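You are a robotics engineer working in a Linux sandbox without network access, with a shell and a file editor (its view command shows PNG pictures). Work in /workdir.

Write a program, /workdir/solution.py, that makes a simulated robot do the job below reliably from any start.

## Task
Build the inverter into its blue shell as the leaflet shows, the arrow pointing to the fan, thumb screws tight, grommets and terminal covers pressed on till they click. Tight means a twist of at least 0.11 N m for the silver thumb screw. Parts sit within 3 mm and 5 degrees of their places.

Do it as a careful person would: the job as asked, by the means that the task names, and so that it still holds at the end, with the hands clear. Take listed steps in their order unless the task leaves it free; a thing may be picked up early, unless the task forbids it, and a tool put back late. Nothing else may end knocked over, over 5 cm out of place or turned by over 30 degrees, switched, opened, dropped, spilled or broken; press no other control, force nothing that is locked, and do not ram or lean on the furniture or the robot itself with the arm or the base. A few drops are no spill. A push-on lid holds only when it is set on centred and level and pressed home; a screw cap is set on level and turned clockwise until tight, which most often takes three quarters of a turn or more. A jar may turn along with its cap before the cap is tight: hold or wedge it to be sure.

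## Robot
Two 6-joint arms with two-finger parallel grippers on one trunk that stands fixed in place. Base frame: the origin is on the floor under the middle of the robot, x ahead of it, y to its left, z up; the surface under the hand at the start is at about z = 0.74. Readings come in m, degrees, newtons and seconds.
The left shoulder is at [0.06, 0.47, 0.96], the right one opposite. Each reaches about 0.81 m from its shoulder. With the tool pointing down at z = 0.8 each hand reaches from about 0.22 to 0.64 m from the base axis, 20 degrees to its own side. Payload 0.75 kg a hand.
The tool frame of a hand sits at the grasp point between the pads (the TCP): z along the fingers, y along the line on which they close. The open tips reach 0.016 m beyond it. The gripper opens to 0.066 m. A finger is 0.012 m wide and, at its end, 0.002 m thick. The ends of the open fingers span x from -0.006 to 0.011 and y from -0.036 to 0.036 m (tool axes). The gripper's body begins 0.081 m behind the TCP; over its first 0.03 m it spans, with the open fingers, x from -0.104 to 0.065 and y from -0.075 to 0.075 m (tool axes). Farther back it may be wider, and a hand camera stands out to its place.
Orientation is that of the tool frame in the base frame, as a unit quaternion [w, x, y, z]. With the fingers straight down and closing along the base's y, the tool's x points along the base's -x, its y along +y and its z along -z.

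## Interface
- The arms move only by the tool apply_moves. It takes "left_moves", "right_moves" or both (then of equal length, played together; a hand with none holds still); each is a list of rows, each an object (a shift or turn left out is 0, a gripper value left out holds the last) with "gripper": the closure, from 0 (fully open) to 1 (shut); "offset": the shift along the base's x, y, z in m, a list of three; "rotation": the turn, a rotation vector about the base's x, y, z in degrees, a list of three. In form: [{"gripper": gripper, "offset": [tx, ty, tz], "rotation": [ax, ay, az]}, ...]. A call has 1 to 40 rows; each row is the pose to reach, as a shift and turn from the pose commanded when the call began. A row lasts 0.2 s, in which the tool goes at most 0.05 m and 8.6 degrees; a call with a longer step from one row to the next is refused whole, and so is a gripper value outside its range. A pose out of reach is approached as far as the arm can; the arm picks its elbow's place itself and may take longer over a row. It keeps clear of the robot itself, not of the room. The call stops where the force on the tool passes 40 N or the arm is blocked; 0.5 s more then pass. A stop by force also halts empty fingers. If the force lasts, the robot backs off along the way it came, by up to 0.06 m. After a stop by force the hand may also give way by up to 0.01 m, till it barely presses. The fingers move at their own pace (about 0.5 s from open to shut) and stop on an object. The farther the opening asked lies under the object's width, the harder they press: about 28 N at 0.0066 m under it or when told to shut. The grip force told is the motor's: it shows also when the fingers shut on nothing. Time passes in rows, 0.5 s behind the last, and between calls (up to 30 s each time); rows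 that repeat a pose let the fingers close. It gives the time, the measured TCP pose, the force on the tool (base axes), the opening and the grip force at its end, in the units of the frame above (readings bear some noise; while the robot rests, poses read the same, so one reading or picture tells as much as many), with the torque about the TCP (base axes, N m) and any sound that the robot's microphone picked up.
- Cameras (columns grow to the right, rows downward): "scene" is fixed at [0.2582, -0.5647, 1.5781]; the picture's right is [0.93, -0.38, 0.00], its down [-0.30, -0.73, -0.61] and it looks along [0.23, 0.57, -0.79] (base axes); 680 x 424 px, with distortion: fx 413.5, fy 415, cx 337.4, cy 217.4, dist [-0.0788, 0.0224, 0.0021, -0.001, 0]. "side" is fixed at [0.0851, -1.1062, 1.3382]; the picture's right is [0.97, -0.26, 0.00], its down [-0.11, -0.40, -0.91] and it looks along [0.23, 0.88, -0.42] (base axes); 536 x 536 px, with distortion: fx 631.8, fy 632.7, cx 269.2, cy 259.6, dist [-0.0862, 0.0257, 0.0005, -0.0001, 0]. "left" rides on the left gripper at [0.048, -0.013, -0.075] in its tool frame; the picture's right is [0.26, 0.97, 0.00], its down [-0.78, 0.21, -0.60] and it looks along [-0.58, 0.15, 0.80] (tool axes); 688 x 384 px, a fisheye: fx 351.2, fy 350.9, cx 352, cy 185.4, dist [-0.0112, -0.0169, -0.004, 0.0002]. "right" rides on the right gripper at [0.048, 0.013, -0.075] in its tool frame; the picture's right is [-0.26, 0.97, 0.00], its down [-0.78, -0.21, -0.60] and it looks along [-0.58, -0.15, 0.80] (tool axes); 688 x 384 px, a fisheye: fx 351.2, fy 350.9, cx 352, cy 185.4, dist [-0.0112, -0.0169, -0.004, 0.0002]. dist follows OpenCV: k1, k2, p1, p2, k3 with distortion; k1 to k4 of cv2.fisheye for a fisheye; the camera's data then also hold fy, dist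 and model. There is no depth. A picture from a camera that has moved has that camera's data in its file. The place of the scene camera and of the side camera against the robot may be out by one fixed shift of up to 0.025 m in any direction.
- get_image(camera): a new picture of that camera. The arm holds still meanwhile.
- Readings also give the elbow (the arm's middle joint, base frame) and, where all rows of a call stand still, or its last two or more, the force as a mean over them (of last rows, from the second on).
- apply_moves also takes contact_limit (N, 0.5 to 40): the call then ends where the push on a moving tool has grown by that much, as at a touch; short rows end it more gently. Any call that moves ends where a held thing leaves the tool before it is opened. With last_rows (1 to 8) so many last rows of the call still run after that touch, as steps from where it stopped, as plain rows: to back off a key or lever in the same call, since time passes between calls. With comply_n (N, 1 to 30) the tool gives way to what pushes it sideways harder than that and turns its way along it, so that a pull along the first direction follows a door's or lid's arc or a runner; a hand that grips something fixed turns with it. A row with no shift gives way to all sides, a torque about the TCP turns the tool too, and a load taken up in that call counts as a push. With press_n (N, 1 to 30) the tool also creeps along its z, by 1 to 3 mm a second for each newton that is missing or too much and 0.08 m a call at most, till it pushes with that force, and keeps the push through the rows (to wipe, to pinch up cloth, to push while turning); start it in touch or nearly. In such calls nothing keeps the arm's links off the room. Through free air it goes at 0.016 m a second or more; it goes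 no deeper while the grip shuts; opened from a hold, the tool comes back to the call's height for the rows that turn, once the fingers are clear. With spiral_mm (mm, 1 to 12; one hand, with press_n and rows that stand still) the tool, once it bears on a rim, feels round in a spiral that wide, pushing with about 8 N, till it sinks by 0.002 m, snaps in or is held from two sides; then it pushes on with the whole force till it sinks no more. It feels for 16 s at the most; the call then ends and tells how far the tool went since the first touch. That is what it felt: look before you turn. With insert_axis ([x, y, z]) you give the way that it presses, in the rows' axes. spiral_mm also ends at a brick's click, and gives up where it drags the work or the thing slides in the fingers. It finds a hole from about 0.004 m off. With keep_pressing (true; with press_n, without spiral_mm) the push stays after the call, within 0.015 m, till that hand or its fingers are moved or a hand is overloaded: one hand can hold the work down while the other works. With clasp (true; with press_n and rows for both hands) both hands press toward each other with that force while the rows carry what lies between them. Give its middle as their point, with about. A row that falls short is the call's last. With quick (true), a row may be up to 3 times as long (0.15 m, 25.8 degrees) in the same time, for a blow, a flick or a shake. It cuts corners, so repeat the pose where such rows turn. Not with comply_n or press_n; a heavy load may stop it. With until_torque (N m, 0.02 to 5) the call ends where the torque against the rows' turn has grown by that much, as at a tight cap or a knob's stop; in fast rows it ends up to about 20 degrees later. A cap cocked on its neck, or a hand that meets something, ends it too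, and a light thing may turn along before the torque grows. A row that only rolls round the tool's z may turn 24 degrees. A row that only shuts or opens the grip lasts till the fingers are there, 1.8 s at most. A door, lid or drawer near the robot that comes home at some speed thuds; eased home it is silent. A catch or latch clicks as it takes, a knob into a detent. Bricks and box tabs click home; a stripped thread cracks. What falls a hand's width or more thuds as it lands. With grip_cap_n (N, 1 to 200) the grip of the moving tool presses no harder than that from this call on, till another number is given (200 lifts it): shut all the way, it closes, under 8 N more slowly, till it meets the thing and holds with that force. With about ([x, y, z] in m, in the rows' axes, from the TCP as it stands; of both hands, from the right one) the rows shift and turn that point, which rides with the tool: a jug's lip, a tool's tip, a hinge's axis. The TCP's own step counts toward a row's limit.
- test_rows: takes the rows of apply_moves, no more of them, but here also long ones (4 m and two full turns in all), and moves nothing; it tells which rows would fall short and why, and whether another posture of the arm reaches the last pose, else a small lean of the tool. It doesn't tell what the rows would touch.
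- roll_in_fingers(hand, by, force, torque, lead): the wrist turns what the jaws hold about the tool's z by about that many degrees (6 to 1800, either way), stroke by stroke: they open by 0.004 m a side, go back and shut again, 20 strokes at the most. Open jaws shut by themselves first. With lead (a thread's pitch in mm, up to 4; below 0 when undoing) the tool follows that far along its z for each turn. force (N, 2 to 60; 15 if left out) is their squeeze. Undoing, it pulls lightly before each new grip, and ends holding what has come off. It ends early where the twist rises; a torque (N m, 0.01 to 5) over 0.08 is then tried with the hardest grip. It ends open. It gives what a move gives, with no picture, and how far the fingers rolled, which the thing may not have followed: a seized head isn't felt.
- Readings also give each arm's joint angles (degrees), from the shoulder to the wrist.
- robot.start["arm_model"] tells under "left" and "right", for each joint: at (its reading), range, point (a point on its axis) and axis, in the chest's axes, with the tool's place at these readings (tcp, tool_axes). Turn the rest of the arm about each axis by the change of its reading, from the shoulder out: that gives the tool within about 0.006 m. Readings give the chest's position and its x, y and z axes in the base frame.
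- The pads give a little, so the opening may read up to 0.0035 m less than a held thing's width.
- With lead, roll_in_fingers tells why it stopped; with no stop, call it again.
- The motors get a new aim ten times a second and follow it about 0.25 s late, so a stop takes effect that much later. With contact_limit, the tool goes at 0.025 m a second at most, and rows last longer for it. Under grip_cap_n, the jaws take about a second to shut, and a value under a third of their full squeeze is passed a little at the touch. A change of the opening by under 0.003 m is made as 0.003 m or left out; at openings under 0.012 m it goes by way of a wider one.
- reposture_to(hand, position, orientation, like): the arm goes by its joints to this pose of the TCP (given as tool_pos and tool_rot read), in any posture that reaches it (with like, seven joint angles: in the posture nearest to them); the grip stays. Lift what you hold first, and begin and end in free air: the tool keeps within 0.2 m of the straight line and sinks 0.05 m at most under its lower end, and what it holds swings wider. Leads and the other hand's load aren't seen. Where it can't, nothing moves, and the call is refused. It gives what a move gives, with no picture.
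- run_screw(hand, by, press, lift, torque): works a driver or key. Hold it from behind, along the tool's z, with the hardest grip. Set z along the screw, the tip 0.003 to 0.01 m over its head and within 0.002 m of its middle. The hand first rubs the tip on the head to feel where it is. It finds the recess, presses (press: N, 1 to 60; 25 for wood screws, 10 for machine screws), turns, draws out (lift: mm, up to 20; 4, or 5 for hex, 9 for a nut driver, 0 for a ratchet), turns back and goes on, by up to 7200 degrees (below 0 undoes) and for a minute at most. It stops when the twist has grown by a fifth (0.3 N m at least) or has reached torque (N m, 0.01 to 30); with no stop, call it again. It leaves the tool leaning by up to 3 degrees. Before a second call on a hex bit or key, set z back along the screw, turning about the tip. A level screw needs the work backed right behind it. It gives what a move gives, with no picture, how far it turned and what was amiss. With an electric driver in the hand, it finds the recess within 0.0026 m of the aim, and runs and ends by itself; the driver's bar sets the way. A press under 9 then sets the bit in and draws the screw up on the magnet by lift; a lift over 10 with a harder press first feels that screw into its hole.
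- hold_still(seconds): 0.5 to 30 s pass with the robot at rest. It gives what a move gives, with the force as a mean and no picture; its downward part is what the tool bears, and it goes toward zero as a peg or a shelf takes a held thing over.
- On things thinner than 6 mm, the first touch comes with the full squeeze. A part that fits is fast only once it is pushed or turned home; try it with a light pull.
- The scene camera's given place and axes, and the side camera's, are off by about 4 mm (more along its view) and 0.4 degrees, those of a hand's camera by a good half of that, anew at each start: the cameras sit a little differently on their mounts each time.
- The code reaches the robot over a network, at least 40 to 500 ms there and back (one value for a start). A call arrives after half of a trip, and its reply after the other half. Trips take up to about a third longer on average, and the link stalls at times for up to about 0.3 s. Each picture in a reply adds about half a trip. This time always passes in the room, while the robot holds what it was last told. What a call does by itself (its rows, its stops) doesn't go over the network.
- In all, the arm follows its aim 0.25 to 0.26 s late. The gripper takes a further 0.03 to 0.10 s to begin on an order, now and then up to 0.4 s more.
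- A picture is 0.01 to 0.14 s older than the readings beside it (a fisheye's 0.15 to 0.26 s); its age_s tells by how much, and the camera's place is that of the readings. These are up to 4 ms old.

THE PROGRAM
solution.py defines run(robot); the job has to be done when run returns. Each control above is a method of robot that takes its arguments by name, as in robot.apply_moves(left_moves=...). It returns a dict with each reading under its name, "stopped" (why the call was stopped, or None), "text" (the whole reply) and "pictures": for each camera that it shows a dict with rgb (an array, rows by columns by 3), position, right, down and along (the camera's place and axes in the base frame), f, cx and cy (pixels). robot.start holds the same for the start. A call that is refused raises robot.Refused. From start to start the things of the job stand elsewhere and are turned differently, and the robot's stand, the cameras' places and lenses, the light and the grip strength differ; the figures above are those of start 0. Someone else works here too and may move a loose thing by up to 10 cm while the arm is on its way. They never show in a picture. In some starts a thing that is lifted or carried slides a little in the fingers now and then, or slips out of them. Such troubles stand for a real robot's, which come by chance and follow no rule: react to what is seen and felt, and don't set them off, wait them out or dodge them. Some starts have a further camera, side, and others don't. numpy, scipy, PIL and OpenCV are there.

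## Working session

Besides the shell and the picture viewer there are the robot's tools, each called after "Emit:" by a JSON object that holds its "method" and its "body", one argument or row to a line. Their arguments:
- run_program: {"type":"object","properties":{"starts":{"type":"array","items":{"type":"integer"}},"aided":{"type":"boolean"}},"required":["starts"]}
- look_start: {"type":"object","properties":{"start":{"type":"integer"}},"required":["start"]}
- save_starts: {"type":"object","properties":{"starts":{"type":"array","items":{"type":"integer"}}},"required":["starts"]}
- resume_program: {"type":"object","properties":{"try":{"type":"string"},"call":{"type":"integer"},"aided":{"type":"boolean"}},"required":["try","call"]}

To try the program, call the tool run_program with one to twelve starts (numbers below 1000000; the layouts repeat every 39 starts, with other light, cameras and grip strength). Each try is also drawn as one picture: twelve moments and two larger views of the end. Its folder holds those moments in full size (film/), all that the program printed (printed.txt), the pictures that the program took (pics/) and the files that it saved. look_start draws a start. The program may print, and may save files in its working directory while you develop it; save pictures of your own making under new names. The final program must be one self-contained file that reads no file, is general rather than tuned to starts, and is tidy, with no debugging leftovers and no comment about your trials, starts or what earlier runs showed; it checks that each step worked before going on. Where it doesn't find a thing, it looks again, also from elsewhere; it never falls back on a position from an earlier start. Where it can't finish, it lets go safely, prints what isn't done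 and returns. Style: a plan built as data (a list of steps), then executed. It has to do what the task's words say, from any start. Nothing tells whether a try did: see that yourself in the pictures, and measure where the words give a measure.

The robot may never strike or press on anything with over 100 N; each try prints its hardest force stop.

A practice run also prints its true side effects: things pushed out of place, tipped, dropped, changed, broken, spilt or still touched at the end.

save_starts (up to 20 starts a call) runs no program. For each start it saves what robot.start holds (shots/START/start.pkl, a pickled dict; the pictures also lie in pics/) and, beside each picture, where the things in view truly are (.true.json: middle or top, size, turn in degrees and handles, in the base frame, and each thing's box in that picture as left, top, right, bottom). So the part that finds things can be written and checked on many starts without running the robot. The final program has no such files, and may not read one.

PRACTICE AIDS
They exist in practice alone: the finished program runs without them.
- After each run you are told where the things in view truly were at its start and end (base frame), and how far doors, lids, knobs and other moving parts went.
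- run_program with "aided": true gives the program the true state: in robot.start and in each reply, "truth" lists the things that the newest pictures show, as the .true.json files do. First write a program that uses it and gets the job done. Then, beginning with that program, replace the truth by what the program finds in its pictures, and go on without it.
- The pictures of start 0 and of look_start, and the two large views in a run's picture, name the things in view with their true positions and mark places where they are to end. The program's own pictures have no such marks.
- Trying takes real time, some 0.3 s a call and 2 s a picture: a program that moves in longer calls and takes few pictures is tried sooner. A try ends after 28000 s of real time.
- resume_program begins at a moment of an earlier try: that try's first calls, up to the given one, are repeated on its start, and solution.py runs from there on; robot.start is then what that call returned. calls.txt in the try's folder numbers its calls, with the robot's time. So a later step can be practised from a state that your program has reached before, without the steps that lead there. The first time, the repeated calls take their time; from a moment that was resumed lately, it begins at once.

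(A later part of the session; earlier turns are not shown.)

```bash
cd /workdir && wc -l src/*.py && cat src/h_arm.py src/i_cell.py
```

```text
   129 src/a_geom.py
   127 src/b_model.py
   130 src/c_view.py
   141 src/d_fit.py
   272 src/e_parts.py
    58 src/f_arm.py
   167 src/g_world.py
   272 src/h_arm.py
   206 src/i_cell.py
   157 src/j_find.py
   153 src/k_survey.py
   221 src/l_ways.py
   176 src/m_stance.py
   393 src/n_skill.py
   294 src/o_fit.py
    58 src/p_plan.py
    80 src/q_run.py
  3034 total


# ---------------------------------------------------------------- driving an arm

STIFFNESS = np.array([2.4, 4.6, 4.0, 0.7, 2.3, 0.15])  # N m for each degree
JUMP = np.array([0.18, 0.2, 0.3, 0.25, 0.45, 0.35])  # degrees by which each joint slips as it breaks free
CHANCE = np.random.default_rng(0)


class Arm:
    """One arm. `q` is where its joints are read, `aim` where they were told to go, `tool` where the fingers truly are."""

    def __init__(self, robot, side, belief):
        self.robot, self.side, self.chain = robot, side, Chain(side)
        self.joints = Joints(belief, self.chain, np.delete(robot.start[side + "_joint angles"], 2))
        self.tool = Frame(belief, self.joints, np.eye(4), doubt(0.8, 0.3))
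        self.clicked = self.busy = False
        self.read(robot.start)
        mount = inv(self.chain.forward(self.q)) @ View(robot.start["pictures"][side]).T
        self.camera = Frame(belief, self.tool, mount, doubt([2.5, 2.5, 4.0], 0.25))
        self.aim, self.aim_known = self.q.copy(), False
        self.bias, self.drag = np.zeros(6), np.zeros(6)
        self.load = self.leg = self.partner = self.view = None
        self.greys, self.spoilt, self.clockwise = [], [], self.chain.sense * np.eye(6)[5]

    @property
    def q(self):
        return self.joints.q

    def read(self, reply):
        self.reply = reply
        self.clicked |= any(line.startswith("heard") and ("snap" in line or "click" in line) for line in reply["text"].splitlines())
        self.gap = reply[self.side + "_finger_gap"] / MM
        self.force, self.moment = (np.array(reply[self.side + key]) for key in ("_contact_force", "_moment"))
        w, x, y, z = reply[self.side + "_tool_rot"]
        self.note(pose(reply[self.side + "_tool_pos"], Rotation.from_quat([x, y, z, w]).as_matrix()),
                  np.delete(reply[self.side + "_joint angles"], 2))

    def note(self, T, q):
        """Take in the tool's pose as read. What the offsets leave unexplained fades as the posture changes."""
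        for _ in range(2):
            J = self.chain.jacobian(q) / np.array([1e-4] * 3 + [1e-3] * 3)[:, None]
            now = self.chain.forward(q)
            miss = np.r_[(T - now)[:3, 3] / 1e-4, now[:3, :3] @ twist(inv(now) @ T)[3:] / 1e-3]
            q = q + np.linalg.solve(J.T @ J + np.eye(6) / 0.1 ** 2, J.T @ miss)
        moved = norm((q - self.q) * (1, 1, 1, 0.5, 0.5, 0.3))
        kept = np.exp(-moved / 40)
        self.tool.T = untwist(kept * twist(self.tool.T))
        self.tool.loosen((1 - kept ** 2) * doubt(0.9, 0.35) + min(1.0, moved) * doubt(0.12, 0.05), kept)
        self.joints.q = q

    def joints_for_all(self, poses):
        """The readings at which the fingers truly have each of these poses; NaN where they cannot."""
        return self.chain.inverse(poses @ inv(self.tool.T)) - self.joints.offset

    def joints_for(self, T):
        q = self.joints_for_all(T)
        return None if np.isnan(q[0]) else q

    def reach(self, T):
        q = self.joints_for(T)
        if q is None:
            raise Trouble("a place is out of the %s arm's reach" % self.side)
        return q

    def pose_at(self, q):
        return self.chain.forward(q + self.joints.offset) @ self.tool.T

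    # ---- moving

    def lead(self, q, strain):
        """The aim that holds joints at q against weight, with a share of each one's friction (-1 to 1) taken up."""
        sag, friction = lag(self.chain, q)
        return q - sag - self.bias + (friction + self.drag) * strain

    def aims_for(self, path):
        """The aims that take the joints along a path, and leave them at its end with no strain."""
        aims, q, strain = [], self.q, np.zeros(6)
        for goal in path:
            strain, q = np.clip(strain + (goal - q) / 0.1, -1, 1), goal
            aims.append(self.lead(goal, strain))
        return aims + [aims[-1], self.lead(q, 0)]

    def rows_for(self, aims):
        first, rows = self.chain.forward(self.aim), []
        for T in map(self.chain.forward, aims):
            rows.append({"offset": (T - first)[:3, 3].tolist(), "rotation": np.degrees(twist(T @ inv(first))[3:]).tolist()})
        return rows

    def play(self, aims, gap=None, **options):
        """Send joint aims as rows, splitting those that are too long."""
        steps = []
        for a, b in zip([self.aim] + list(aims), aims):
            metres, degrees = gap_between(self.chain.forward(a), self.chain.forward(b))
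            rolling = self.aim_known and not (a - b)[:5].any()
            rows = abs(a - b)[5] / 22.0 if rolling else max(metres / 0.046, degrees / 8.0, abs(a - b)[5] / 12.0)
            steps += list(np.linspace(a, b, 2 + int(rows))[1:])
        while steps:
            now, steps = steps[:40], steps[40:]
            rows = self.rows_for(now)
            if gap is not None:
                rows = [dict(row, gripper=float(np.clip(1 - gap / FINGER_TRAVEL, 0, 1))) for row in rows]
            self.read(self.robot.apply_moves(**{self.side + "_moves": rows}, **options))
            self.aim = np.array(now[-1])
            hitch = self.reply["stopped"] or "hand out of reach" in self.reply["text"] and "kept back by the robot's own limits"
            if hitch:
                for arm in (self, self.partner):
                    arm.read(self.reply)
                    arm.lose_aim()
                if self.load and "left the tool" in hitch:
                    self.drop()
                raise Stopped("the %s hand was %s" % (self.side, hitch))

    def lose_aim(self):
        """The robot has set the aim by itself; it can only be guessed until the next absolute order."""
        self.aim, self.aim_known = self.lead(self.q, 0), False

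    def regain_aim(self):
        if not self.aim_known:
            self.swing_to(self.q)

    def relax(self):
        """Stay here, and press on nothing."""
        self.play([self.lead(self.q, 0)] * 2)

    def unload(self):
        self.load, self.busy, self.bias, self.drag = None, False, np.zeros(6), np.zeros(6)

    def drop(self):
        """Give the load up for lost."""
        self.load.lose()
        self.unload()
        self.grip(self.leg.grasp.opening)

    @property
    def touches(self):
        """Whether something bears the hand up. Of the force's parts, only the vertical one is told well enough."""
        return self.force[2] > 7

    def steer(self, path, gap=None, free=True):
        """Take the joints along a path. In free air, what they fall short by is allowed for from then on."""
        start = self.q
        self.play(self.aims_for(path), gap)
        miss, late = self.q - path[-1], path[-1] - ([start] + list(path))[len(path) // 2]
        if free and np.abs(miss).max() > 4:
            self.aim_known, self.bias = False, np.zeros(6)
            raise Stopped("the %s hand has not got where it was sent" % self.side)
        if free and not self.touches:
            sure = (np.abs(late) > 0.3) & (late * (path[-1] - start) > 0)
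            self.bias += np.where(sure, np.where(np.abs(miss) > 0.4, 0.8, 0.35) * miss, 0)

    def line(self, goal, pace=0.025):
        """Joints along the straight line to a pose, slowing towards its end."""
        start = self.tool.pose
        metres, degrees = gap_between(start, goal)
        whole = left = max(metres, degrees * 4 * MM, 0.1 * MM)
        path = []
        while left > 0:
            left = max(0.0, left - np.clip(0.45 * left, 0.8 * MM, pace))
            path.append(self.reach(blend(start, goal, 1 - left / whole)))
        return path

    def glide(self, goal, gap=None, pace=0.025, free=True):
        self.steer(self.line(goal, pace), gap, free)

    def draw_back(self, distance):
        self.glide(self.tool.pose @ shift(z=-distance), pace=0.012, free=False)

    def leverage(self, spot):
        """The twist of a frame on the tool for each degree of each joint, and the degrees that take it a metre along its z.

        One joint alone keeps it truest. A second one joins in only where the first would lead it too far aside.
        """
        J = adjoint(inv(self.tool.T @ spot)) @ self.joints.slope()[:, self.joints.slot]
        way = np.eye(6)[max((0, 1, 2, 4), key=lambda j: abs(unit(J[:3, j])[2]))]
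        if abs(unit(J[:3] @ way)[2]) < 0.8:
            pairs = (J[:3] * np.isin(range(6), pair) for pair in itertools.combinations(range(5), 2))
            way = max((np.linalg.solve(A.T @ A + MM ** 2 * np.eye(6), A[2]) for A in pairs), key=J[2].dot)
        return J, way / (J[2] @ way)

    def nudge(self, step):
        """Move joints by a little, and learn from how far they got."""
        goal, way = self.q + step, np.sign(step)
        count = int(np.clip(np.abs(step).max() / 0.25, 1, 5))
        self.play([self.lead(q, way) for q in np.linspace(self.q, goal, count + 1)[1:]] + [self.lead(goal, way), self.lead(goal, 0)])
        miss = np.clip(self.q - goal, -1, 1) * np.abs(way) * (not self.touches)
        self.bias += 0.35 * miss
        self.drag = np.clip(self.drag - 0.25 * miss * way, -0.15, 0.8)

    def settle(self, goal, spot, slack, short=0.0, tries=10):
        """Bring a frame on the tool to `short` above its goal, on the arc by which `advance` goes there.

        `slack` is the miss that will do, in mm and degrees. Joints slip by jumps, so this takes some tries.
        Returns the miss that is left, in units of the slack.
        """
        scale = np.r_[np.array(slack[:3]) * MM, np.radians(slack[3:])]
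        for k in range(tries + 1):
            J, way = self.leverage(spot)
            slide = np.eye(6) - np.outer(J @ way * (1, 1, 0, 1, 1, 1), np.eye(6)[2]) * (short > 0)
            miss = (slide @ twist(inv(self.tool.pose @ spot) @ goal) + (0, 0, short, 0, 0, 0)) / scale
            if np.abs(miss).max() < 1 + 0.1 * k or k == tries or self.touches:
                return np.abs(miss).max()
            J = slide @ J / scale[:, None]
            moving = CHANCE.random((3000, 6)) < 0.5
            A = J * moving[:, None]
            steps = np.linalg.solve(A.transpose(0, 2, 1) @ A + 0.3 * np.eye(6), (miss @ A)[..., None])[..., 0]
            steps += moving * CHANCE.normal(size=steps.shape) * JUMP * CHANCE.random((len(steps), 1))
            steps[np.abs(steps) < 0.7 * JUMP] = 0
            cost = ((miss - steps @ J.T) ** 2).sum(axis=1) + (steps != 0) @ (0.2 * JUMP * np.linalg.norm(J, axis=0)) ** 2
            self.nudge(steps[np.argmin(cost + 0.3 * (steps ** 2).sum(axis=1) + 1e3 * ~steps.any(axis=1))])

    def advance(self, spot, distance):
        """Move a frame on the tool a little way down its z."""
        self.play(self.aims_for(np.linspace(self.q, self.q - self.leverage(spot)[1] * distance, 4)[1:]))

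    def swing_to(self, q):
        """Go to joints through free air by an absolute order, after which the aim is known."""
        aim = self.lead(q, np.clip((q - self.q) / 0.5, -1, 1))
        T = self.chain.forward(aim)
        x, y, z, w = Rotation.from_matrix(T[:3, :3]).as_quat()
        self.read(self.robot.reposture_to(hand=self.side, position=T[:3, 3].tolist(), orientation=[w, x, y, z],
                                          like=np.insert(aim, 2, 0).tolist()))
        self.aim, self.aim_known = aim, True

    def grip(self, gap, **options):
        """Open or shut the fingers to a gap in mm."""
        self.play([self.aim] * 2, gap, **options)

    def yielding(self, force, point):
        """By how many degrees the aims must lead the joints for a force (base axes) at a point of the tool (tool axes)."""
        J = np.degrees(self.chain.jacobian(self.q + self.joints.offset))
        return J.T @ np.r_[force, np.cross(self.tool.pose[:3, :3] @ point, force)] / STIFFNESS

    def tremor(self, spot, reach, rows):
        """Changes of the aims that shake a frame on the tool by `reach`, and end in a rest.

        Only the pitch is stiff enough to keep a part sliding; meanwhile the rolls sweep it sideways.
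        """
        lever, beats = np.linalg.norm(self.leverage(spot)[0][:3], axis=0), 2 * np.pi * (np.arange(rows) + 0.5)
        waves = np.c_[np.zeros((rows, 3)), np.sin(beats / rows) * (min(reach / lever[3], 1.5) + 0.3),
                      np.sign(np.sin(beats / 4)) * (reach / lever[4] + 0.5), np.sin(beats / 8)]
        return np.pad(waves, ((1, 2), (0, 0)))

    def rub(self, goal, spot, force, reach):
        """Press a frame on the tool down its z and rub it about, so that it slips in where it has caught."""
        q, down = self.reach(goal), -(goal @ spot)[:3, 2]
        strain = np.clip((self.reach(pose(0.01 * down) @ goal) - q) / 0.4, -1, 1) * (1, 1, 1, 0, 0, 0)
        self.play(self.lead(q, strain) + self.yielding(force * down, spot[:3, 3]) + self.tremor(spot, reach, 16))

    # ---- seeing

    def take(self, picture):
        """A picture of this hand's camera, placed as well as is known, with the fingers masked."""
        view = self.view = View(picture, self.greys)
        view.arm, view.reply, view.q, view.fingers = self, self.reply, self.q, fingers(round(self.gap * 2) / 2)
        view.frame, view.T = self.camera, self.camera.pose
        width, height = view.size
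        rays = view.rays(np.stack(np.meshgrid(np.arange(1, width, 3), np.arange(1, height, 3)), -1))
        own = self.camera.T
        hidden = (view.fingers.cast(own[:3, 3], rays @ own[:3, :3].T)[1] >= 0) | (rays[:, 2] < 0.5)
        hidden = cv2.resize(hidden.reshape((height + 1) // 3, -1).astype(np.uint8), (width, height), interpolation=cv2.INTER_NEAREST)
        view.clear = 1 - cv2.dilate(hidden, np.ones((5, 5), np.uint8))
        return view

    def picture(self):
        return self.robot.get_image(camera=self.side)["pictures"][self.side]

    def sight_fingers(self, picture):
        """Find how the camera sits on the hand from the open fingers in its picture. Tells whether they were seen."""
        view = View(picture)
        view.frame = self.camera
        return measure(view, self.tool, fingers(round(self.gap * 2) / 2), floor=doubt(0.1, 0.1), least=0.3)[1]


# ---------------------------------------------------------------- the robot at its bench

EASY = np.array([30, 10, 80, 0, 80, 0])
PARKED = np.array([8, -14, 121, 0, 73, 0])
JOINT_SPARE = np.array([5, 2.5, 10, 15, 5, 12])
SLIP = carried(pose(PINCH), doubt([2.5, 0.3, 2.5], [1, 8, 1]))  # how a held part may slide, in the tool frame
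GAZES = np.array([turn(Z, b) @ turn(Y, 180 - s) @ turn(Z, r) for s in (8, 20, 32, 44) for b in range(0, 360, 20) for r in range(0, 360, 20)])


def hand(gap):
    return [(fingers(round(gap)), np.eye(4)), (HAND_BODY, np.eye(4))]


def room(pieces, T, scenery, far=0.01):
    """How far the pieces (shapes and their poses in a frame at T) keep from the scenery, up to `far`."""
    for (shape, own), (other, there) in itertools.product(pieces, scenery):
        if far > -0.01:
            far = min(far, separation(shape, T @ own, other, there, max(far, 0.0)))
    return far


def headroom(pieces, T):
    """How far the pieces keep above the bench."""
    return min(apply(T @ own, shape.corners)[:, 2].min() for shape, own in pieces) - TABLE


def effort(arm, T, weight=0):
    """How much harder than at ease it is for an arm to work at each of many tool poses; infinite where it cannot.

    Far out, the shoulder is too weak to lift a `weight`. Poses like those at which work has lately been `spoilt` count as harder.
    """
    q = arm.joints_for_all(T)
    _, shoulder, elbow, twisted, pitch, roll = np.moveaxis(q, -1, 0)
    moment = (1.2 + weight) * np.linalg.norm(T[..., :2, 3] - arm.chain.shoulder[:2], axis=-1)
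    moment += 3.65 * UPPER_ARM * np.sin(np.radians(shoulder + CROOK)) + 2 * FOREARM * np.sin(np.radians(shoulder + elbow))
    inside = ((q > JOINT_RANGE[0] + JOINT_SPARE) & (q < JOINT_RANGE[1] - JOINT_SPARE)).all(axis=-1)
    over = np.maximum(0, [(shoulder - 56) / 8, (shoulder - 63) / 1.2, (58 - elbow) / 15, np.minimum((48 - elbow) / 4, 3.5),
                          (elbow - 145) / 15, (35 - pitch) / 18, (pitch - 105) / 12, (abs(twisted) - 45) / 45, (abs(roll) - 130) / 25,
                          np.sign(weight) * np.minimum((moment - 2.37) / 0.022, 5)])
    on_deck = ((T[..., 0, :] @ HAND_BULK < 0.22) & (T[..., 2, :] @ HAND_BULK < 0.885)).any(axis=-1)
    failed = sum(1.5 * np.exp(-(((T - S)[..., :2, 1:] / (0.2, 0.2, 0.02)) ** 2).sum(axis=(-1, -2))) for S in arm.spoilt)
    return np.where(inside & (T[..., 2, 2] < -0.35) & ~on_deck, (over ** 2).sum(axis=0) + failed, np.inf)


def spaced(arm, stops):
    """Joints in steps of one row along straight runs between the stops, easing off at both ends."""
    stops = np.array(stops)
    fine = np.vstack([np.linspace(a, b, 8, endpoint=False) for a, b in zip(stops, stops[1:])] + [stops[-1]])
    poses = [arm.chain.forward(q) for q in fine]
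    rows = np.cumsum([0] + [max(np.divide(gap_between(a, b), (0.035, 7.0))) + 1e-6 for a, b in zip(poses, poses[1:])])
    marks = np.linspace(0, rows[-1], int(rows[-1]) + 2)[1:]
    marks = np.r_[marks[0] / 3, marks[:-1], marks[-1] - marks[0] * np.array([0.45, 0.15, 0])]
    return list(np.array([np.interp(marks, rows, column) for column in fine.T]).T)


class Cell:
    """The arms, the things, and the ways of the hands between them."""

    def __init__(self, robot):
        self.robot, self.belief, self.things = robot, Belief(), []
        self.bench = Frame(self.belief, None, np.eye(4), doubt(0, 0))
        self.arms = [Arm(robot, side, self.belief) for side in ("left", "right")]
        self.arms[0].partner, self.arms[1].partner = self.arms[::-1]
        self.bounds, self.attempt = [], None

    def add(self, kind):
        self.things.append(Thing(self.belief, kind))
        return self.things[-1]

    def all(self, kind):
        return [t for t in self.things if t.kind is kind]

    def one(self, kind):
        return self.all(kind)[0]

    @property
    def unsure(self):
        """Whether something tall stands in an unknown place."""
        return any(thing.lost and thing.shape.high[2] > 0.04 for thing in self.things)

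    def riders(self, thing):
        """A thing and all that is built into it."""
        return [thing] + [r for t in self.things if t.parent is thing for r in self.riders(t)]

    def scenery(self, without=()):
        """The shapes and poses of all that a hand may run into. What has been built in is taken to be just in its seat."""
        things = [(t.shape, t.pose if t.seat is None else self.one(LOWER).pose @ t.seat) for t in self.things if t not in without]
        return [(shape, T) for shape, T in things if T[2, 3] > 0] + self.bounds[1:] + [(DECK, np.eye(4))]

    # ---- looking

    def observe(self, arm, *doubted, only=None):
        """Take a picture and measure the things near the hand in it. The load and the `doubted` may have shifted."""
        view = arm.take(arm.picture())
        self.measure_in(view, only or self.things, doubted)
        return view

    def measure_in(self, view, things, doubted=()):
        eye, load = view.frame.pose[:3, 3], view.arm.load
        view.fits, view.missed = {}, {}
        for thing in sorted(things, key=lambda t: (t is not load, t not in doubted, -t.shape.radius)):
            ray, size = thing.middle - eye, thing.shape.radius
            if thing.watched and norm(ray) < 0.3 + size and angle_between(ray, view.T[:3, 2]) < 60 + np.degrees(size / norm(ray)):
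                jolt = carried(inv(thing.T), SLIP) if thing is load else thing.play() if thing in doubted or thing.kind is LOWER else None
                least = thing.kind.least + (0.15 if jolt is None and thing.kind.small else 0)
                screens = self.screening(thing, eye)
                aspects = [(thing.shape, screens, least)]
                if thing.kind.face and angle_between(-ray, thing.pose[:3, 2]) < 50:
                    whole = thing is not load and (thing.kind is not SCREW or thing.rest is not None and thing.rest.lying)
                    aspects = [(thing.kind.face, screens + [(view.fingers, view.arm.tool.pose)], 0.5)] + aspects * whole
                for aspect in aspects:
                    fit, believed = measure(view, thing, *aspect, jolt=jolt)
                    if believed:
                        break
                (view.fits if believed else view.missed)[thing] = fit

    def screening(self, thing, eye):
        """The things that may stand between the eye and this one."""
        ray, screens = thing.middle - eye, []
        for other in self.things:
            to = other.middle - eye
            aside = norm(to - ray * np.clip(to @ ray / (ray @ ray), 0, 1))
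            if other is not thing and other.watched and aside < other.shape.radius + thing.shape.radius:
                screens.append((other.shape, other.pose))
        return screens

    def look_at(self, target, distance, *doubted, unlike=None, arms=None):
        """Observe a point from the easiest free place; with `unlike`, from another side than in that picture."""
        options = []
        for arm in arms or self.arms:
            eyes = pose(target) @ GAZES @ shift(z=-distance)
            T = eyes @ turn(X, -10) @ inv(arm.camera.T)
            q = arm.joints_for_all(T)
            cost = effort(arm, T) + (np.arccos(-GAZES[:, 2, 2]) / 0.44) ** 2 + (((q - arm.q) / (200, 200, 200, 90, 200, 200)) ** 2).sum(axis=1)
            cost += arm.busy * 1e3 + (self.bounds == []) * 1e3 * np.maximum(0, T[:, 0, 3] - 0.57)
            if unlike is not None:
                cost += 4 * np.maximum(0, 1 - np.linalg.norm(eyes[:, :3, 3] - unlike.T[:3, 3], axis=1) / (0.7 * distance))
            options += [(cost[k], arm, T[k]) for k in np.argsort(cost)[:150] if cost[k] < 100]
        safe = 0.07 if self.unsure else 0.035
        for _, arm, T in sorted(options, key=lambda option: option[0]):
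            if headroom(hand(FINGER_TRAVEL), T) > safe and room(hand(FINGER_TRAVEL), T, self.scenery(), 0.02) > 0.015:
                self.travel(arm, T, None if arm.load else FINGER_TRAVEL)
                return self.observe(arm, *doubted)
        raise Blind("there is no place to look from")

    # ---- moving

    def route(self, arm, goal, gap, lowest):
        """Joints by which the hand and its load get to a goal through free air, crossing no lower than `lowest`."""
        other = arm.partner
        scenery = self.scenery(self.riders(arm.load) if arm.load else ()) + [(shape, other.tool.pose) for shape, _ in hand(other.gap)]
        pieces = hand(max(gap, arm.gap)) + ([(arm.load.shape, arm.load.T)] if arm.load else [])

        def room_at(q):
            T = arm.pose_at(q)
            return room(pieces, T, scenery, min(0.02, headroom(pieces, T)))

        def raised(q, height):
            T = arm.pose_at(q)
            inward = unit((arm.chain.shoulder - T[:3, 3]) * (1, 1, 0))
            tries = (arm.joints_for(pose(height * (Z + k * inward)) @ T) for k in ((0.8, 0.4, 0) if q[2] < 55 else (0, 0.4, 0.8, -0.6)))
            return next((r for r in tries if r is not None and room_at(r) > min(0.012, room_at(q))), q)

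        start, best = arm.q, (-1.0, None)
        ends = room_at(start), room_at(goal)
        tops = [arm.pose_at(q)[2, 3] for q in (start, goal)]
        for level, via in [(z, []) for z in (0, 0.83, 0.86, 0.89, 0.93, 0.98) if z >= lowest] + [(z, [EASY]) for z in (0.9, 1.0)]:
            stops = [raised(q, level - z) if level > z + 0.01 else q for q, z in zip((start, goal), tops)]
            between = [np.r_[(start + goal)[0] / 2, q[1:3] - 15, q[3:5], (start + goal)[5] / 2] for q in via]
            path = spaced(arm, [start, stops[0]] + between + [stops[1], goal])
            worst = 1.0
            for k, q in enumerate(path[:-1]):
                need = min(0.015, ends[0] + 0.002 * k, ends[1] + 0.002 * (len(path) - 2 - k)) - MM
                worst = min(worst, room_at(q) - need)
                if worst < best[0]:
                    break
            if worst >= 0:
                return path
            best = max(best, (worst, path), key=lambda pair: pair[0])
        if best[0] < -0.008:
            raise Trouble("the %s hand has no free way" % arm.side)
        return best[1]

    def travel(self, arm, T, gap=None):
        """Take a hand to a pose, round all that is known to be in the way."""
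        goal = arm.reach(T)
        if not arm.partner.busy:
            self.park(arm.partner)
        self.go(arm, goal, gap)

    def go(self, arm, goal, gap=None):
        """Far out, the joints' friction may pass for a blow. So a stopped hand tries once more, higher up and closer in."""
        load = arm.load
        for last, lowest in enumerate((0.86 * self.unsure, 0.89)):
            arm.regain_aim()
            try:
                return arm.steer(self.route(arm, goal, gap or arm.gap, lowest), gap)
            except Stopped:
                if last or arm.load is not load:
                    raise

    def park(self, arm):
        if np.abs(arm.q - PARKED)[:5].max() > 5:
            self.go(arm, np.r_[PARKED[:5], arm.q[5] / 2])
```

```bash
cd /workdir && cat src/l_ways.py src/m_stance.py
```

```text
# ---------------------------------------------------------------- choosing grasps, and sites at which to change them

@dataclass(frozen=True)
class Entry:
    """The `heights` at which a part may catch on its way in, and how true its `lead` must be there (`slack`, in mm and degrees).

    `rubs` are the forces and reaches with which it may be worked free. A narrow `hole` is looked for on its own.
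    """
    heights: tuple
    hover: float
    lead: np.ndarray
    slack: tuple
    rubs: tuple = ((2, 1.5), (3.5, 2), (5, 2.5), (6.5, 3))
    hole: Face = None


def screw_entry(mouth, radius, neck):
    """For a screw whose tip enters a hole, and passes its narrowest place, when the screw is that high (mm) over its place."""
    return Entry((neck * MM,), 0.02, shift(z=-0.0175), (0.3, 0.3, 1.2, 1.5, 1.5, 9), ((1, 0.8), (1.5, 1.1), (2, 1.5)),
                 Face(radius, mouth - 17.5, hole=True))


Site = namedtuple("Site", "T fee host entry rest seat", defaults=[None])  # T: a part's pose there; fee: the cost of a stop there on the way
Leg = namedtuple("Leg", "thing arm grasp pick site place")  # pick, place: the part's poses, spun to suit the grasp
FLAT_ENTRY = Entry((0.0,), 0.03, np.eye(4), (3, 3, 1.2, 1.5, 1.5, 8), rubs=())
STRIP_ENTRY = screw_entry(10, 2.5, 10)
RACK_ENTRY = Entry((0.013,), 0.025, np.eye(4), (0.6, 0.6, 1.2, 1.5, 1.5, 1.5))
TOPPLING = {SCREW: resting(55, 11.3, 24), PAD: resting(45, 8.5, 24)}  # for a hand that cannot lay them quite flat


class Floor(Chart):
    """How much free bench there is round each spot."""

    def __init__(self, scenery):
        super().__init__((0.52, 0, TABLE), (0.42, 0.7), 2 * MM)
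        free = np.pad(np.ones(np.subtract(self.points.shape[:2], 2), np.uint8), 1)
        for corners in by_height(scenery):
            self.fill(free, corners, 0)
        self.room = cv2.distanceTransform(free, cv2.DIST_L2, 5) * self.step

    def clearance(self, shape, poses):
        """How far a shape keeps from all else in each of many poses."""
        found = []
        for some in np.array_split(poses, 1 + len(poses) // 1000):
            cells = self.cells(shape.footprint @ some[:, :2, :3].transpose(0, 2, 1) + some[:, None, :2, 3]) + 0.5
            found.append(self.room.ravel()[np.ravel_multi_index(cells.astype(int).T, self.room.shape, "clip")].min(axis=0))
        return np.concatenate(found)


def level_poses(xs, ys, yaws):
    poses = np.tile([flat(0, 0, yaw) for yaw in yaws], (len(xs), len(ys), 1, 1, 1))
    poses[..., 0, 3], poses[..., 1, 3] = xs[:, None, None], ys[:, None]
    return poses.reshape(-1, 4, 4)


def under(points, poses, margin):
    """Whether the case in each of many poses comes within a margin of each of some points."""
    x, y = np.moveaxis(np.abs((points[:, :2] - poses[:, None, :2, 3]) @ poses[:, :2, :2]) - margin, -1, 0)
    return (x < 0.118) & (y < 0.046) | (x < 0.095) & (y < 0.072 - margin / 3)


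def in_the_way(cell, points, poses):
    """Whether the case in each of many poses would keep the hands from each of some points. Far off, they come in at a slant."""
    ways = np.array([(arm.chain.shoulder - points) * (1, 1, 0) for arm in cell.arms])
    way = ways[np.linalg.norm(ways, axis=2).argmin(axis=0), np.arange(len(points))]
    slant = np.clip(np.linalg.norm(way, axis=1, keepdims=True) - 0.55, 0, 0.08) * unit(way)
    return under(points, poses, 0.033) | under(points + slant, poses, 0.033)


def reach_costs(cell, grasps, poses):
    """What it costs to work at each pose of a part, for each arm and each grasp."""
    if len(poses) > 1 and len(poses) * len(grasps) > 30000:
        return np.vstack([reach_costs(cell, grasps, some) for some in np.array_split(poses, 2)])
    tools = poses[..., None, :, :] @ np.array([g.T for g in grasps])
    tools[..., 2, 3] += 0.025
    leaning = (np.arccos(np.clip(-tools[..., 2, 2], -1, 1)) / 1.0) ** 2 + np.array([g.cost for g in grasps]) / 2
    return np.stack([effort(arm, tools, np.array([g.weight for g in grasps])) + leaning for arm in cell.arms], axis=-2)


def slant(grasp):
    """By how many degrees a grasp leans about its closing line; above zero, the camera comes over the part's top."""
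    return round(np.degrees(np.arctan2(grasp.T[2, 0], -grasp.T[2, 2])))


def crowding(grasp, at, scenery, out=0.025 * Z, hover=0 * Z):
    """The cost of what stands near the open hand on a part at a pose, and on its ways from there; infinite if it touches.

    The part leaves by `out`, and is brought by way of `hover`.
    """
    T, (jaws, body) = at @ grasp.T, hand(grasp.opening)
    least = 0.006
    for away in (0 * Z, out / 3, out, -0.008 * T[:3, 2], -0.02 * T[:3, 2], -0.04 * T[:3, 2]):
        least = room([jaws], pose(away) @ T, scenery, least)
        if least < 0.0005:
            return np.inf
    behind = min(room([body], pose(away) @ T, scenery, 0.012) for away in (0 * Z, -0.04 * T[:3, 2], hover))
    return np.inf if behind < 0 else ((0.006 - least) / 0.005) ** 2 + ((0.012 - behind) / 0.012) ** 2


def roomy(kind, seat):
    """Where the open hand must have room on a part that is built in. The liner is let go with the fingers nearly shut."""
    return shift(z=0.03) @ seat if kind is LINER else seat


def strewn(cell):
    """The small parts that lie about."""
    return [t for t in cell.things if t.kind.small and t.seat is None and not t.lost]


def resting_sites(cell, things, at_once=False):
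    """Where a part may be put down for a while: on the free bench, and a screw in the strip.

    Small parts can be cleared away for a shell, unless it has to be put down `at_once`; then a small part may also be tipped over.
    """
    kind, sites = things[0].kind, []
    moving = cell.riders(things[0]) if len(things) == 1 else []
    clearable = strewn(cell) if kind in (LOWER, UPPER) and not at_once else []
    floor, points = Floor(cell.scenery(moving + clearable) + cell.bounds), np.reshape([t.middle for t in clearable], (-1, 3))
    tipped = (kind.small or kind is PAD) and (at_once or kind is not SCREW and any(t.rest and t.rest.T[2, 2] < 0.8 for t in things))
    for rest in [] if kind in (FAN, OUTLET) else kind.rests[:1] + [TOPPLING.get(kind, kind.rests[-1])] * tipped:
        yaws = [0] if rest.turns == 1 else range(0, 360 if rest.lying else 360 // kind.sides, 30)
        apart = 0.035 if rest.lying else 0.025
        poses = level_poses(np.arange(0.225, 0.66, apart), np.arange(-0.4, 0.41, apart), yaws) @ rest.T
        fees = 2 + rest.lying + 8 * (rest is TOPPLING.get(kind)) + 4 * under(points, poses, 0.025).sum(axis=1)
        sites += [Site(T, fee + max(0, 1 - free / 0.05), cell.bench, FLAT_ENTRY, rest)
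                  for T, fee, free in zip(poses, fees, floor.clearance(kind.shape, poses)) if free > 0.012]
    for x, _ in STRIP_HOLES[:4] if kind is SCREW else ():
        T = cell.one(STRIP).pose @ shift(x * MM, 0, 0.0215)
        if all(norm((t.pose - T)[:2, 3]) > 0.012 for t in cell.things if t.kind.small):
            sites.append(Site(T, 3, cell.one(STRIP), STRIP_ENTRY, kind.rests[1]))
    return sites


class Relay:
    """The ways by which the hands may get one of some like parts from where it lies to other sites, in one leg or more.

    `cost` has a row for each pose at each site, the parts' own sites first, and a column for each arm and grasp.
    """

    def __init__(self, cell, things, sites, slants=(-90, 90), grasps=None):
        self.cell, self.things, self.kind = cell, things, things[0].kind
        sunk = [min(0, headroom([(t.shape, np.eye(4))], t.pose)) for t in things]
        self.sites = [Site(shift(z=-z) @ t.pose, np.inf, None, None, t.rest) for t, z in zip(things, sunk)] + sites
        self.grasps, self.vetted = grasps or self.kind.grasps, set()
        like = {lying: self.kind.alike(np.eye(4), lying) for lying in (False, True)}
        poses = [site.T @ like[bool(site.rest and site.rest.lying)] for site in self.sites]
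        counts = [len(p) for p in poses]
        self.poses, self.first = np.vstack(poses), np.cumsum([0] + counts[:-1])
        self.site = np.repeat(np.arange(len(counts)), counts)
        self.fees = np.array([site.fee for site in self.sites])
        cost = reach_costs(cell, self.grasps, self.poses)
        for k, grasp in enumerate(self.grasps):
            corners = apply(grasp.T, np.vstack([shape.hull for shape, _ in hand(grasp.opening)]))
            cost[(self.poses[:, 2, :3] @ corners.T).min(axis=1) + self.poses[:, 2, 3] < TABLE - 0.0006, :, k] = np.inf
            if not slants[0] <= slant(grasp) <= slants[1]:
                cost[np.repeat([site.rest is None for site in self.sites], counts), :, k] = np.inf
        self.cost = cost

    def vet(self, row, k):
        """Count in what stands in the way of a grasp at a row's pose. Tells whether that had not been done yet."""
        if (row, k) in self.vetted:
            return False
        self.vetted.add((row, k))
        index, at = self.site[row], self.poses[row]
        site, thing = self.sites[index], self.things[min(index, len(self.things) - 1)]
        scenery = self.cell.scenery(self.cell.riders(thing) if site.host is None or len(self.things) == 1 else ())
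        at, out = (roomy(self.kind, at), at[:3, 2]) if site.rest is None else (shift(z=0.002) @ at, Z)
        hover = site.entry.heights[0] + site.entry.hover if site.entry else 0
        tool = self.poses[row] @ self.grasps[k].T
        stops = np.array([pose(-0.003 * out) @ tool, tool @ shift(z=-0.04), pose(max(hover, self.kind.rise) * out) @ tool])
        self.cost[row, :, k] += [np.inf if np.isnan(arm.joints_for_all(stops)).any() else 0 for arm in self.cell.arms]
        self.cost[row, :, k] += crowding(self.grasps[k], at, scenery, self.kind.rise * out, hover * out)
        return True

    def spread(self):
        """The least costs of getting a part to each row and into each grasp, and whence it comes in each case."""
        cost = self.cost.reshape(len(self.poses), -1)
        at = np.where(np.arange(len(self.sites)) < len(self.things), 0.0, np.inf)
        for _ in range(4):
            taking = at[self.site, None] + cost
            source, held = taking.argmin(axis=0), taking.min(axis=0)
            leaving = held + cost
            column, arrived = leaving.argmin(axis=1), leaving.min(axis=1)
            at = np.minimum(at, np.minimum.reduceat(arrived, self.first) + self.fees)
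        return arrived, column, held, source

    def holds(self, vetted):
        """What it costs to have a part in each arm's hand in each grasp."""
        for row, k in np.argwhere(np.isfinite(self.cost[self.site < len(self.things)]).any(axis=1)) if vetted else ():
            self.vet(row, k)
        return self.spread()[2].reshape(2, -1)

    def way(self, prices):
        """The cost and the legs of the best way to a site, given a price for ending at each."""
        prices = np.r_[np.full(len(self.things), np.inf), prices][self.site]
        for _ in range(1500):
            arrived, column, _, source = self.spread()
            row = (arrived + prices).argmin()
            total, legs = (arrived + prices)[row], []
            while np.isfinite(total) and (not legs or self.site[legs[0][0]] >= len(self.things)):
                if legs:
                    rows = np.flatnonzero(self.site == self.site[legs[0][0]])
                    row = rows[arrived[rows].argmin()]
                legs.insert(0, (source[column[row]], row, *divmod(column[row], len(self.grasps))))
            if not any([self.vet(row, k) for start, end, _, k in legs for row in (start, end)]):
                return total, [Leg(self.things[self.site[legs[0][0]]], self.cell.arms[arm], self.grasps[k], self.poses[start],
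                                   self.sites[self.site[end]], self.poses[end]) for start, end, arm, k in legs]
        return np.inf, []

    def outlets(self, arm):
        """The legs by which an arm may put down the part that it holds: the easiest one for each sort of site."""
        side, away = self.cell.arms.index(arm), np.linalg.norm((self.poses - self.poses[0])[:, :2, 3], axis=1)
        prices = self.fees[self.site] + away / 0.15 + in_the_way(self.cell, self.poses[:, :3, 3], self.cell.one(LOWER).pose[None])[0]
        while np.isfinite(total := self.cost[:, side, 0] + prices).any():
            row = total.argmin()
            site = self.sites[self.site[row]]
            if not self.vet(row, 0):
                yield Leg(self.things[0], arm, self.grasps[0], self.poses[0], site, self.poses[row])
                prices[np.array([other.rest is site.rest for other in self.sites])[self.site]] = np.inf


# ---------------------------------------------------------------- choosing where the case stands

Move = namedtuple("Move", "cost sweep leg")  # sweep: the poses that the case passes through on this leg
UPPER_SEAT = shift(z=0.03)
FIN_GRASPS = [g._replace(T=UPPER_SEAT @ g.T) for x in (0, -45, 45)
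              for g in pinches((x, 0, 42), (Y, -Y), 41.6, 8, (0, 22, -22, 42, -42), 14, abs(x) / 150)]
WALL_GRASPS = [g for x, y in ((-27, -44.5), (36, 44.5), (42, 44.5))
               for g in pinches((x, y, 29.6), (Y, -Y), 3, 12, (0, 22, -22, 42, -42), cost=abs(x) / 150)]
NEVER = 50.0  # the cost of what cannot be done


def levelled(T):
    return flat(T[0, 3], T[1, 3], heading(T[:3, 0]))


def free_seats(cell, step):
    return [seat for seat in step.seats if not any(t.seat is seat for t in cell.things)]


def loose(cell, kind):
    return [t for t in cell.all(kind) if t.seat is None]


def built_before(kind):
    """The shapes and poses that make up the case when the turn of a kind of part comes."""
    steps = itertools.takewhile(lambda step: step.kind is not kind, PLAN)
    return [(LOWER.shape, np.eye(4))] + [(step.kind.shape, seat) for step in steps for seat in step.seats]


def finishing(cell, step, poses):
    """What it costs to make a step's part fast in each of many poses."""
    if step.finish is None:
        return np.zeros(len(poses))
    return np.min([reach_costs(cell, [step.finish], poses @ spin) for spin in spins(np.eye(4), 3)], axis=(0, 2, 3))


def tightness(clearance):
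    return np.where(clearance < 0.008, np.inf, np.maximum(0, 1 - clearance / 0.025))


def strides(A, B):
    """How much of a move it is from each of many poses on the bench to another."""
    turned = np.arccos(np.clip((A[..., :2, 0] * B[..., :2, 0]).sum(axis=-1), -1, 1))
    return np.hypot(np.linalg.norm((A - B)[..., :2, 3], axis=-1) / 0.2, turned)


class Slides:
    """The ways of dragging the case, as a graph with a node for each stance and for each grasp that is within reach there."""

    def __init__(self, poses, neighbours, cost, hindrance):
        self.count = count = len(poses)
        usable = (cost < 3.5) & np.isfinite(hindrance)[:, None]
        stance, column = np.nonzero(usable)
        self.stance, self.column = np.r_[np.arange(count), stance], np.r_[np.full(count, -1), column]
        node = count - 1 + np.cumsum(usable).reshape(usable.shape)
        (a, b), source = neighbours, len(self.stance)
        pair, k = np.nonzero(usable[a] & usable[b])
        toll = strides(poses[a], poses[b])[pair] * (1 + 0.6 * cost[a[pair], k] + 0.3 * hindrance[a[pair]])
        edges = [(node[a[pair], k], node[b[pair], k], toll), (stance, node[usable], cost[usable] / 2),
                 (node[usable], stance, 2 + cost[usable] / 2), (np.full(count, source), np.arange(count), np.ones(count))]
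        start, end, weight = map(np.concatenate, zip(*edges))
        self.graph = coo_matrix((weight + 1e-6, (start, end)), (source + 1,) * 2).tocsr()

    def costs(self, prices):
        """The least cost from each stance, given a price for ending at each."""
        self.graph.data[-self.count:] = prices + 1e-6
        far, self.next = dijkstra(self.graph, indices=len(self.stance), return_predecessors=True, limit=prices.min() + 2 * NEVER)
        return far[:self.count]

    def first_leg(self):
        """The arm and grasp, and the stances, of the first leg from the last stance under the latest prices."""
        nodes = [self.next[self.count - 1]]
        while nodes[-1] >= self.count:
            nodes.append(self.next[nodes[-1]])
        return self.column[nodes[0]], self.stance[nodes[:-1]]


class Stances:
    """The poses in which the case has room on the bench, and what the steps of the job cost in each.

    `barred` lists steps with poses of the case in which there turned out to be no way to do them.
    """

    def __init__(self, cell):
        self.cell, self.tables, self.barred = cell, {}, []
        grid = np.arange(0.3, 0.66, 0.01), np.arange(-0.36, 0.37, 0.02), np.arange(0, 360, 15)
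        poses = level_poses(*grid)
        clearance = Floor([(t.shape, t.pose) for t in cell.things if not t.kind.grasps and not t.lost] + cell.bounds).clearance(LOWER.shape, poses)
        free = np.isfinite(tightness(clearance))
        self.grid, self.tight = poses[free], tightness(clearance[free])
        index = np.where(free, np.cumsum(free) - 1, -1).reshape([len(g) for g in grid])
        index = np.pad(index, ((1, 1), (1, 1), (0, 0)), constant_values=-1)
        ways = [way for way in itertools.product((-1, 0, 1), repeat=3) if 0 < np.abs(way).sum() < 3]
        pairs = np.hstack([(index.ravel(), np.roll(index, way, (0, 1, 2)).ravel()) for way in ways])
        self.neighbours = pairs[:, (pairs >= 0).all(axis=0)]
        self.handles = {closed: [g._replace(cost=g.cost + c) for g in grasps
                                 if (c := crowding(g, np.eye(4), built_before(RED_COVER if closed else UPPER))) < 2]
                        for closed, grasps in ((False, WALL_GRASPS), (True, FIN_GRASPS))}

    def table(self, key, costs):
        """Costs at all stances and, in a last row, where the case stands now."""
        if key not in self.tables:
            self.tables[key] = costs(self.grid)
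        return np.vstack([self.tables[key], costs(self.poses[-1:])])

    def grasping(self, grasps):
        return self.table(id(grasps), lambda poses: reach_costs(self.cell, grasps, poses).reshape(len(poses), -1))

    def filling(self, step, seat):
        """What filling a seat costs at each stance, for each arm and grasp."""
        def costs(poses):
            cost = np.full((len(poses), 2, len(step.kind.grasps)), np.inf)
            for at, k, snug in step.fitting[id(seat)]:
                stops = [at] + [at @ shift(z=step.entry.heights[0] + step.entry.hover)] * step.steadied
                reach = np.max([reach_costs(self.cell, [step.kind.grasps[k]], poses @ stop)[..., 0] for stop in stops], axis=0)
                cost[..., k] = np.minimum(cost[..., k], snug + reach)
            return cost + finishing(self.cell, step, poses @ seat)[:, None, None]

        steadying = self.grasping(FIN_GRASPS).reshape(len(self.poses), 2, -1).min(axis=2)[:, ::-1, None] / 2 if step.steadied else 0
        return self.table(id(seat), costs) + steadying

    def move(self, steps, stuck):
        """The move of the case that best serves the steps to come, or None if it had better stay.

        The steps are gone through backwards, to find what the rest of the job costs from each stance, later moves included.
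        """
        cell, case, here = self.cell, self.cell.one(LOWER), len(self.grid)
        self.poses = np.vstack([self.grid, levelled(case.pose)[None]])
        near = np.flatnonzero(strides(self.grid, self.poses[here]) < 0.25)
        neighbours = np.hstack([self.neighbours, (near, np.full(len(near), here))])
        later, hindrance, handles, radius = 0, np.r_[self.tight, 0], self.handles[True], np.r_[np.full(here, 0.3), 0.12]
        for step in steps[::-1]:
            parts, seats = loose(cell, step.kind), free_seats(cell, step)
            barred = sum((NEVER * (strides(self.poses, T) < radius) for failed, T in self.barred if failed is step), 0 * radius)
            for part in parts:
                if part in stuck:
                    hindrance[:-1] += np.where(under(part.middle[None], self.grid, 0.015)[:, 0], np.inf, 0)
                    barred += NEVER * in_the_way(cell, part.middle[None], self.poses)[:, 0]
                elif part.kind.small:
                    hindrance[:-1] += 1.5 * in_the_way(cell, part.middle[None], self.grid)[:, 0]
                elif part.parent is None:
                    hindrance[:-1] += tightness(Floor([(part.shape, part.pose)]).clearance(LOWER.shape, self.grid))
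            handles = self.handles[False] if step.kind is UPPER else handles
            slides = Slides(self.poses, neighbours, self.grasping(handles), hindrance)
            lifts = self.grasping(LOWER.grasps).min(axis=1) + (0 if step.light else np.inf)
            held = Relay(cell, parts, resting_sites(cell, parts)).holds(vetted=step is steps[0])
            costs = [np.minimum((self.filling(step, seat) + held).min(axis=(1, 2)), NEVER) for seat in seats]
            onward = {(): later}
            for left in (c for n in range(len(seats)) for c in itertools.combinations(range(len(seats)), n + 1)):
                value = np.min([costs[k] + onward[tuple(j for j in left if j != k)] for k in left], axis=0) + barred * (len(left) == 1)
                prices = value + hindrance
                lifted = 2 + lifts + (prices + lifts).min()
                dragged = slides.costs(np.minimum(prices, lifted)) + 1.5 * step.light + step.unsteady * (len(left) == len(step.seats))
                later = onward[left] = np.minimum(value, np.minimum(lifted, dragged))
        if lifted[here] < min(value[here] - 0.3, dragged[here]):
            move = self.lift(prices[:-1])
            if move and move.cost < value[here]:
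                return move
            dragged = slides.costs(prices) + 1.5
        if dragged[here] > value[here] - 0.3:
            return None
        column, path = slides.first_leg()
        arm, k = divmod(column, len(handles))
        site = Site(self.poses[path[-1]], 0, cell.bench, None, LOWER.rests[0])
        return Move(dragged[here], self.poses[path], Leg(case, cell.arms[arm], handles[k], self.poses[here], site, site.T))

    def lift(self, prices):
        """The best way to carry the case to a stance."""
        cell, case = self.cell, self.cell.one(LOWER)
        best = np.argsort(prices + self.grasping(LOWER.grasps)[:-1].min(axis=1))[:400]
        sites = resting_sites(cell, [case])
        goals = [Site(T, np.inf, cell.bench, FLAT_ENTRY, LOWER.rests[0]) for T in self.grid[best]]
        cost, legs = Relay(cell, [case], sites + goals).way(np.r_[np.full(len(sites), np.inf), prices[best] + 1.2])
        return Move(cost, np.array([leg.place for leg in legs]), legs[0]) if legs else None
```

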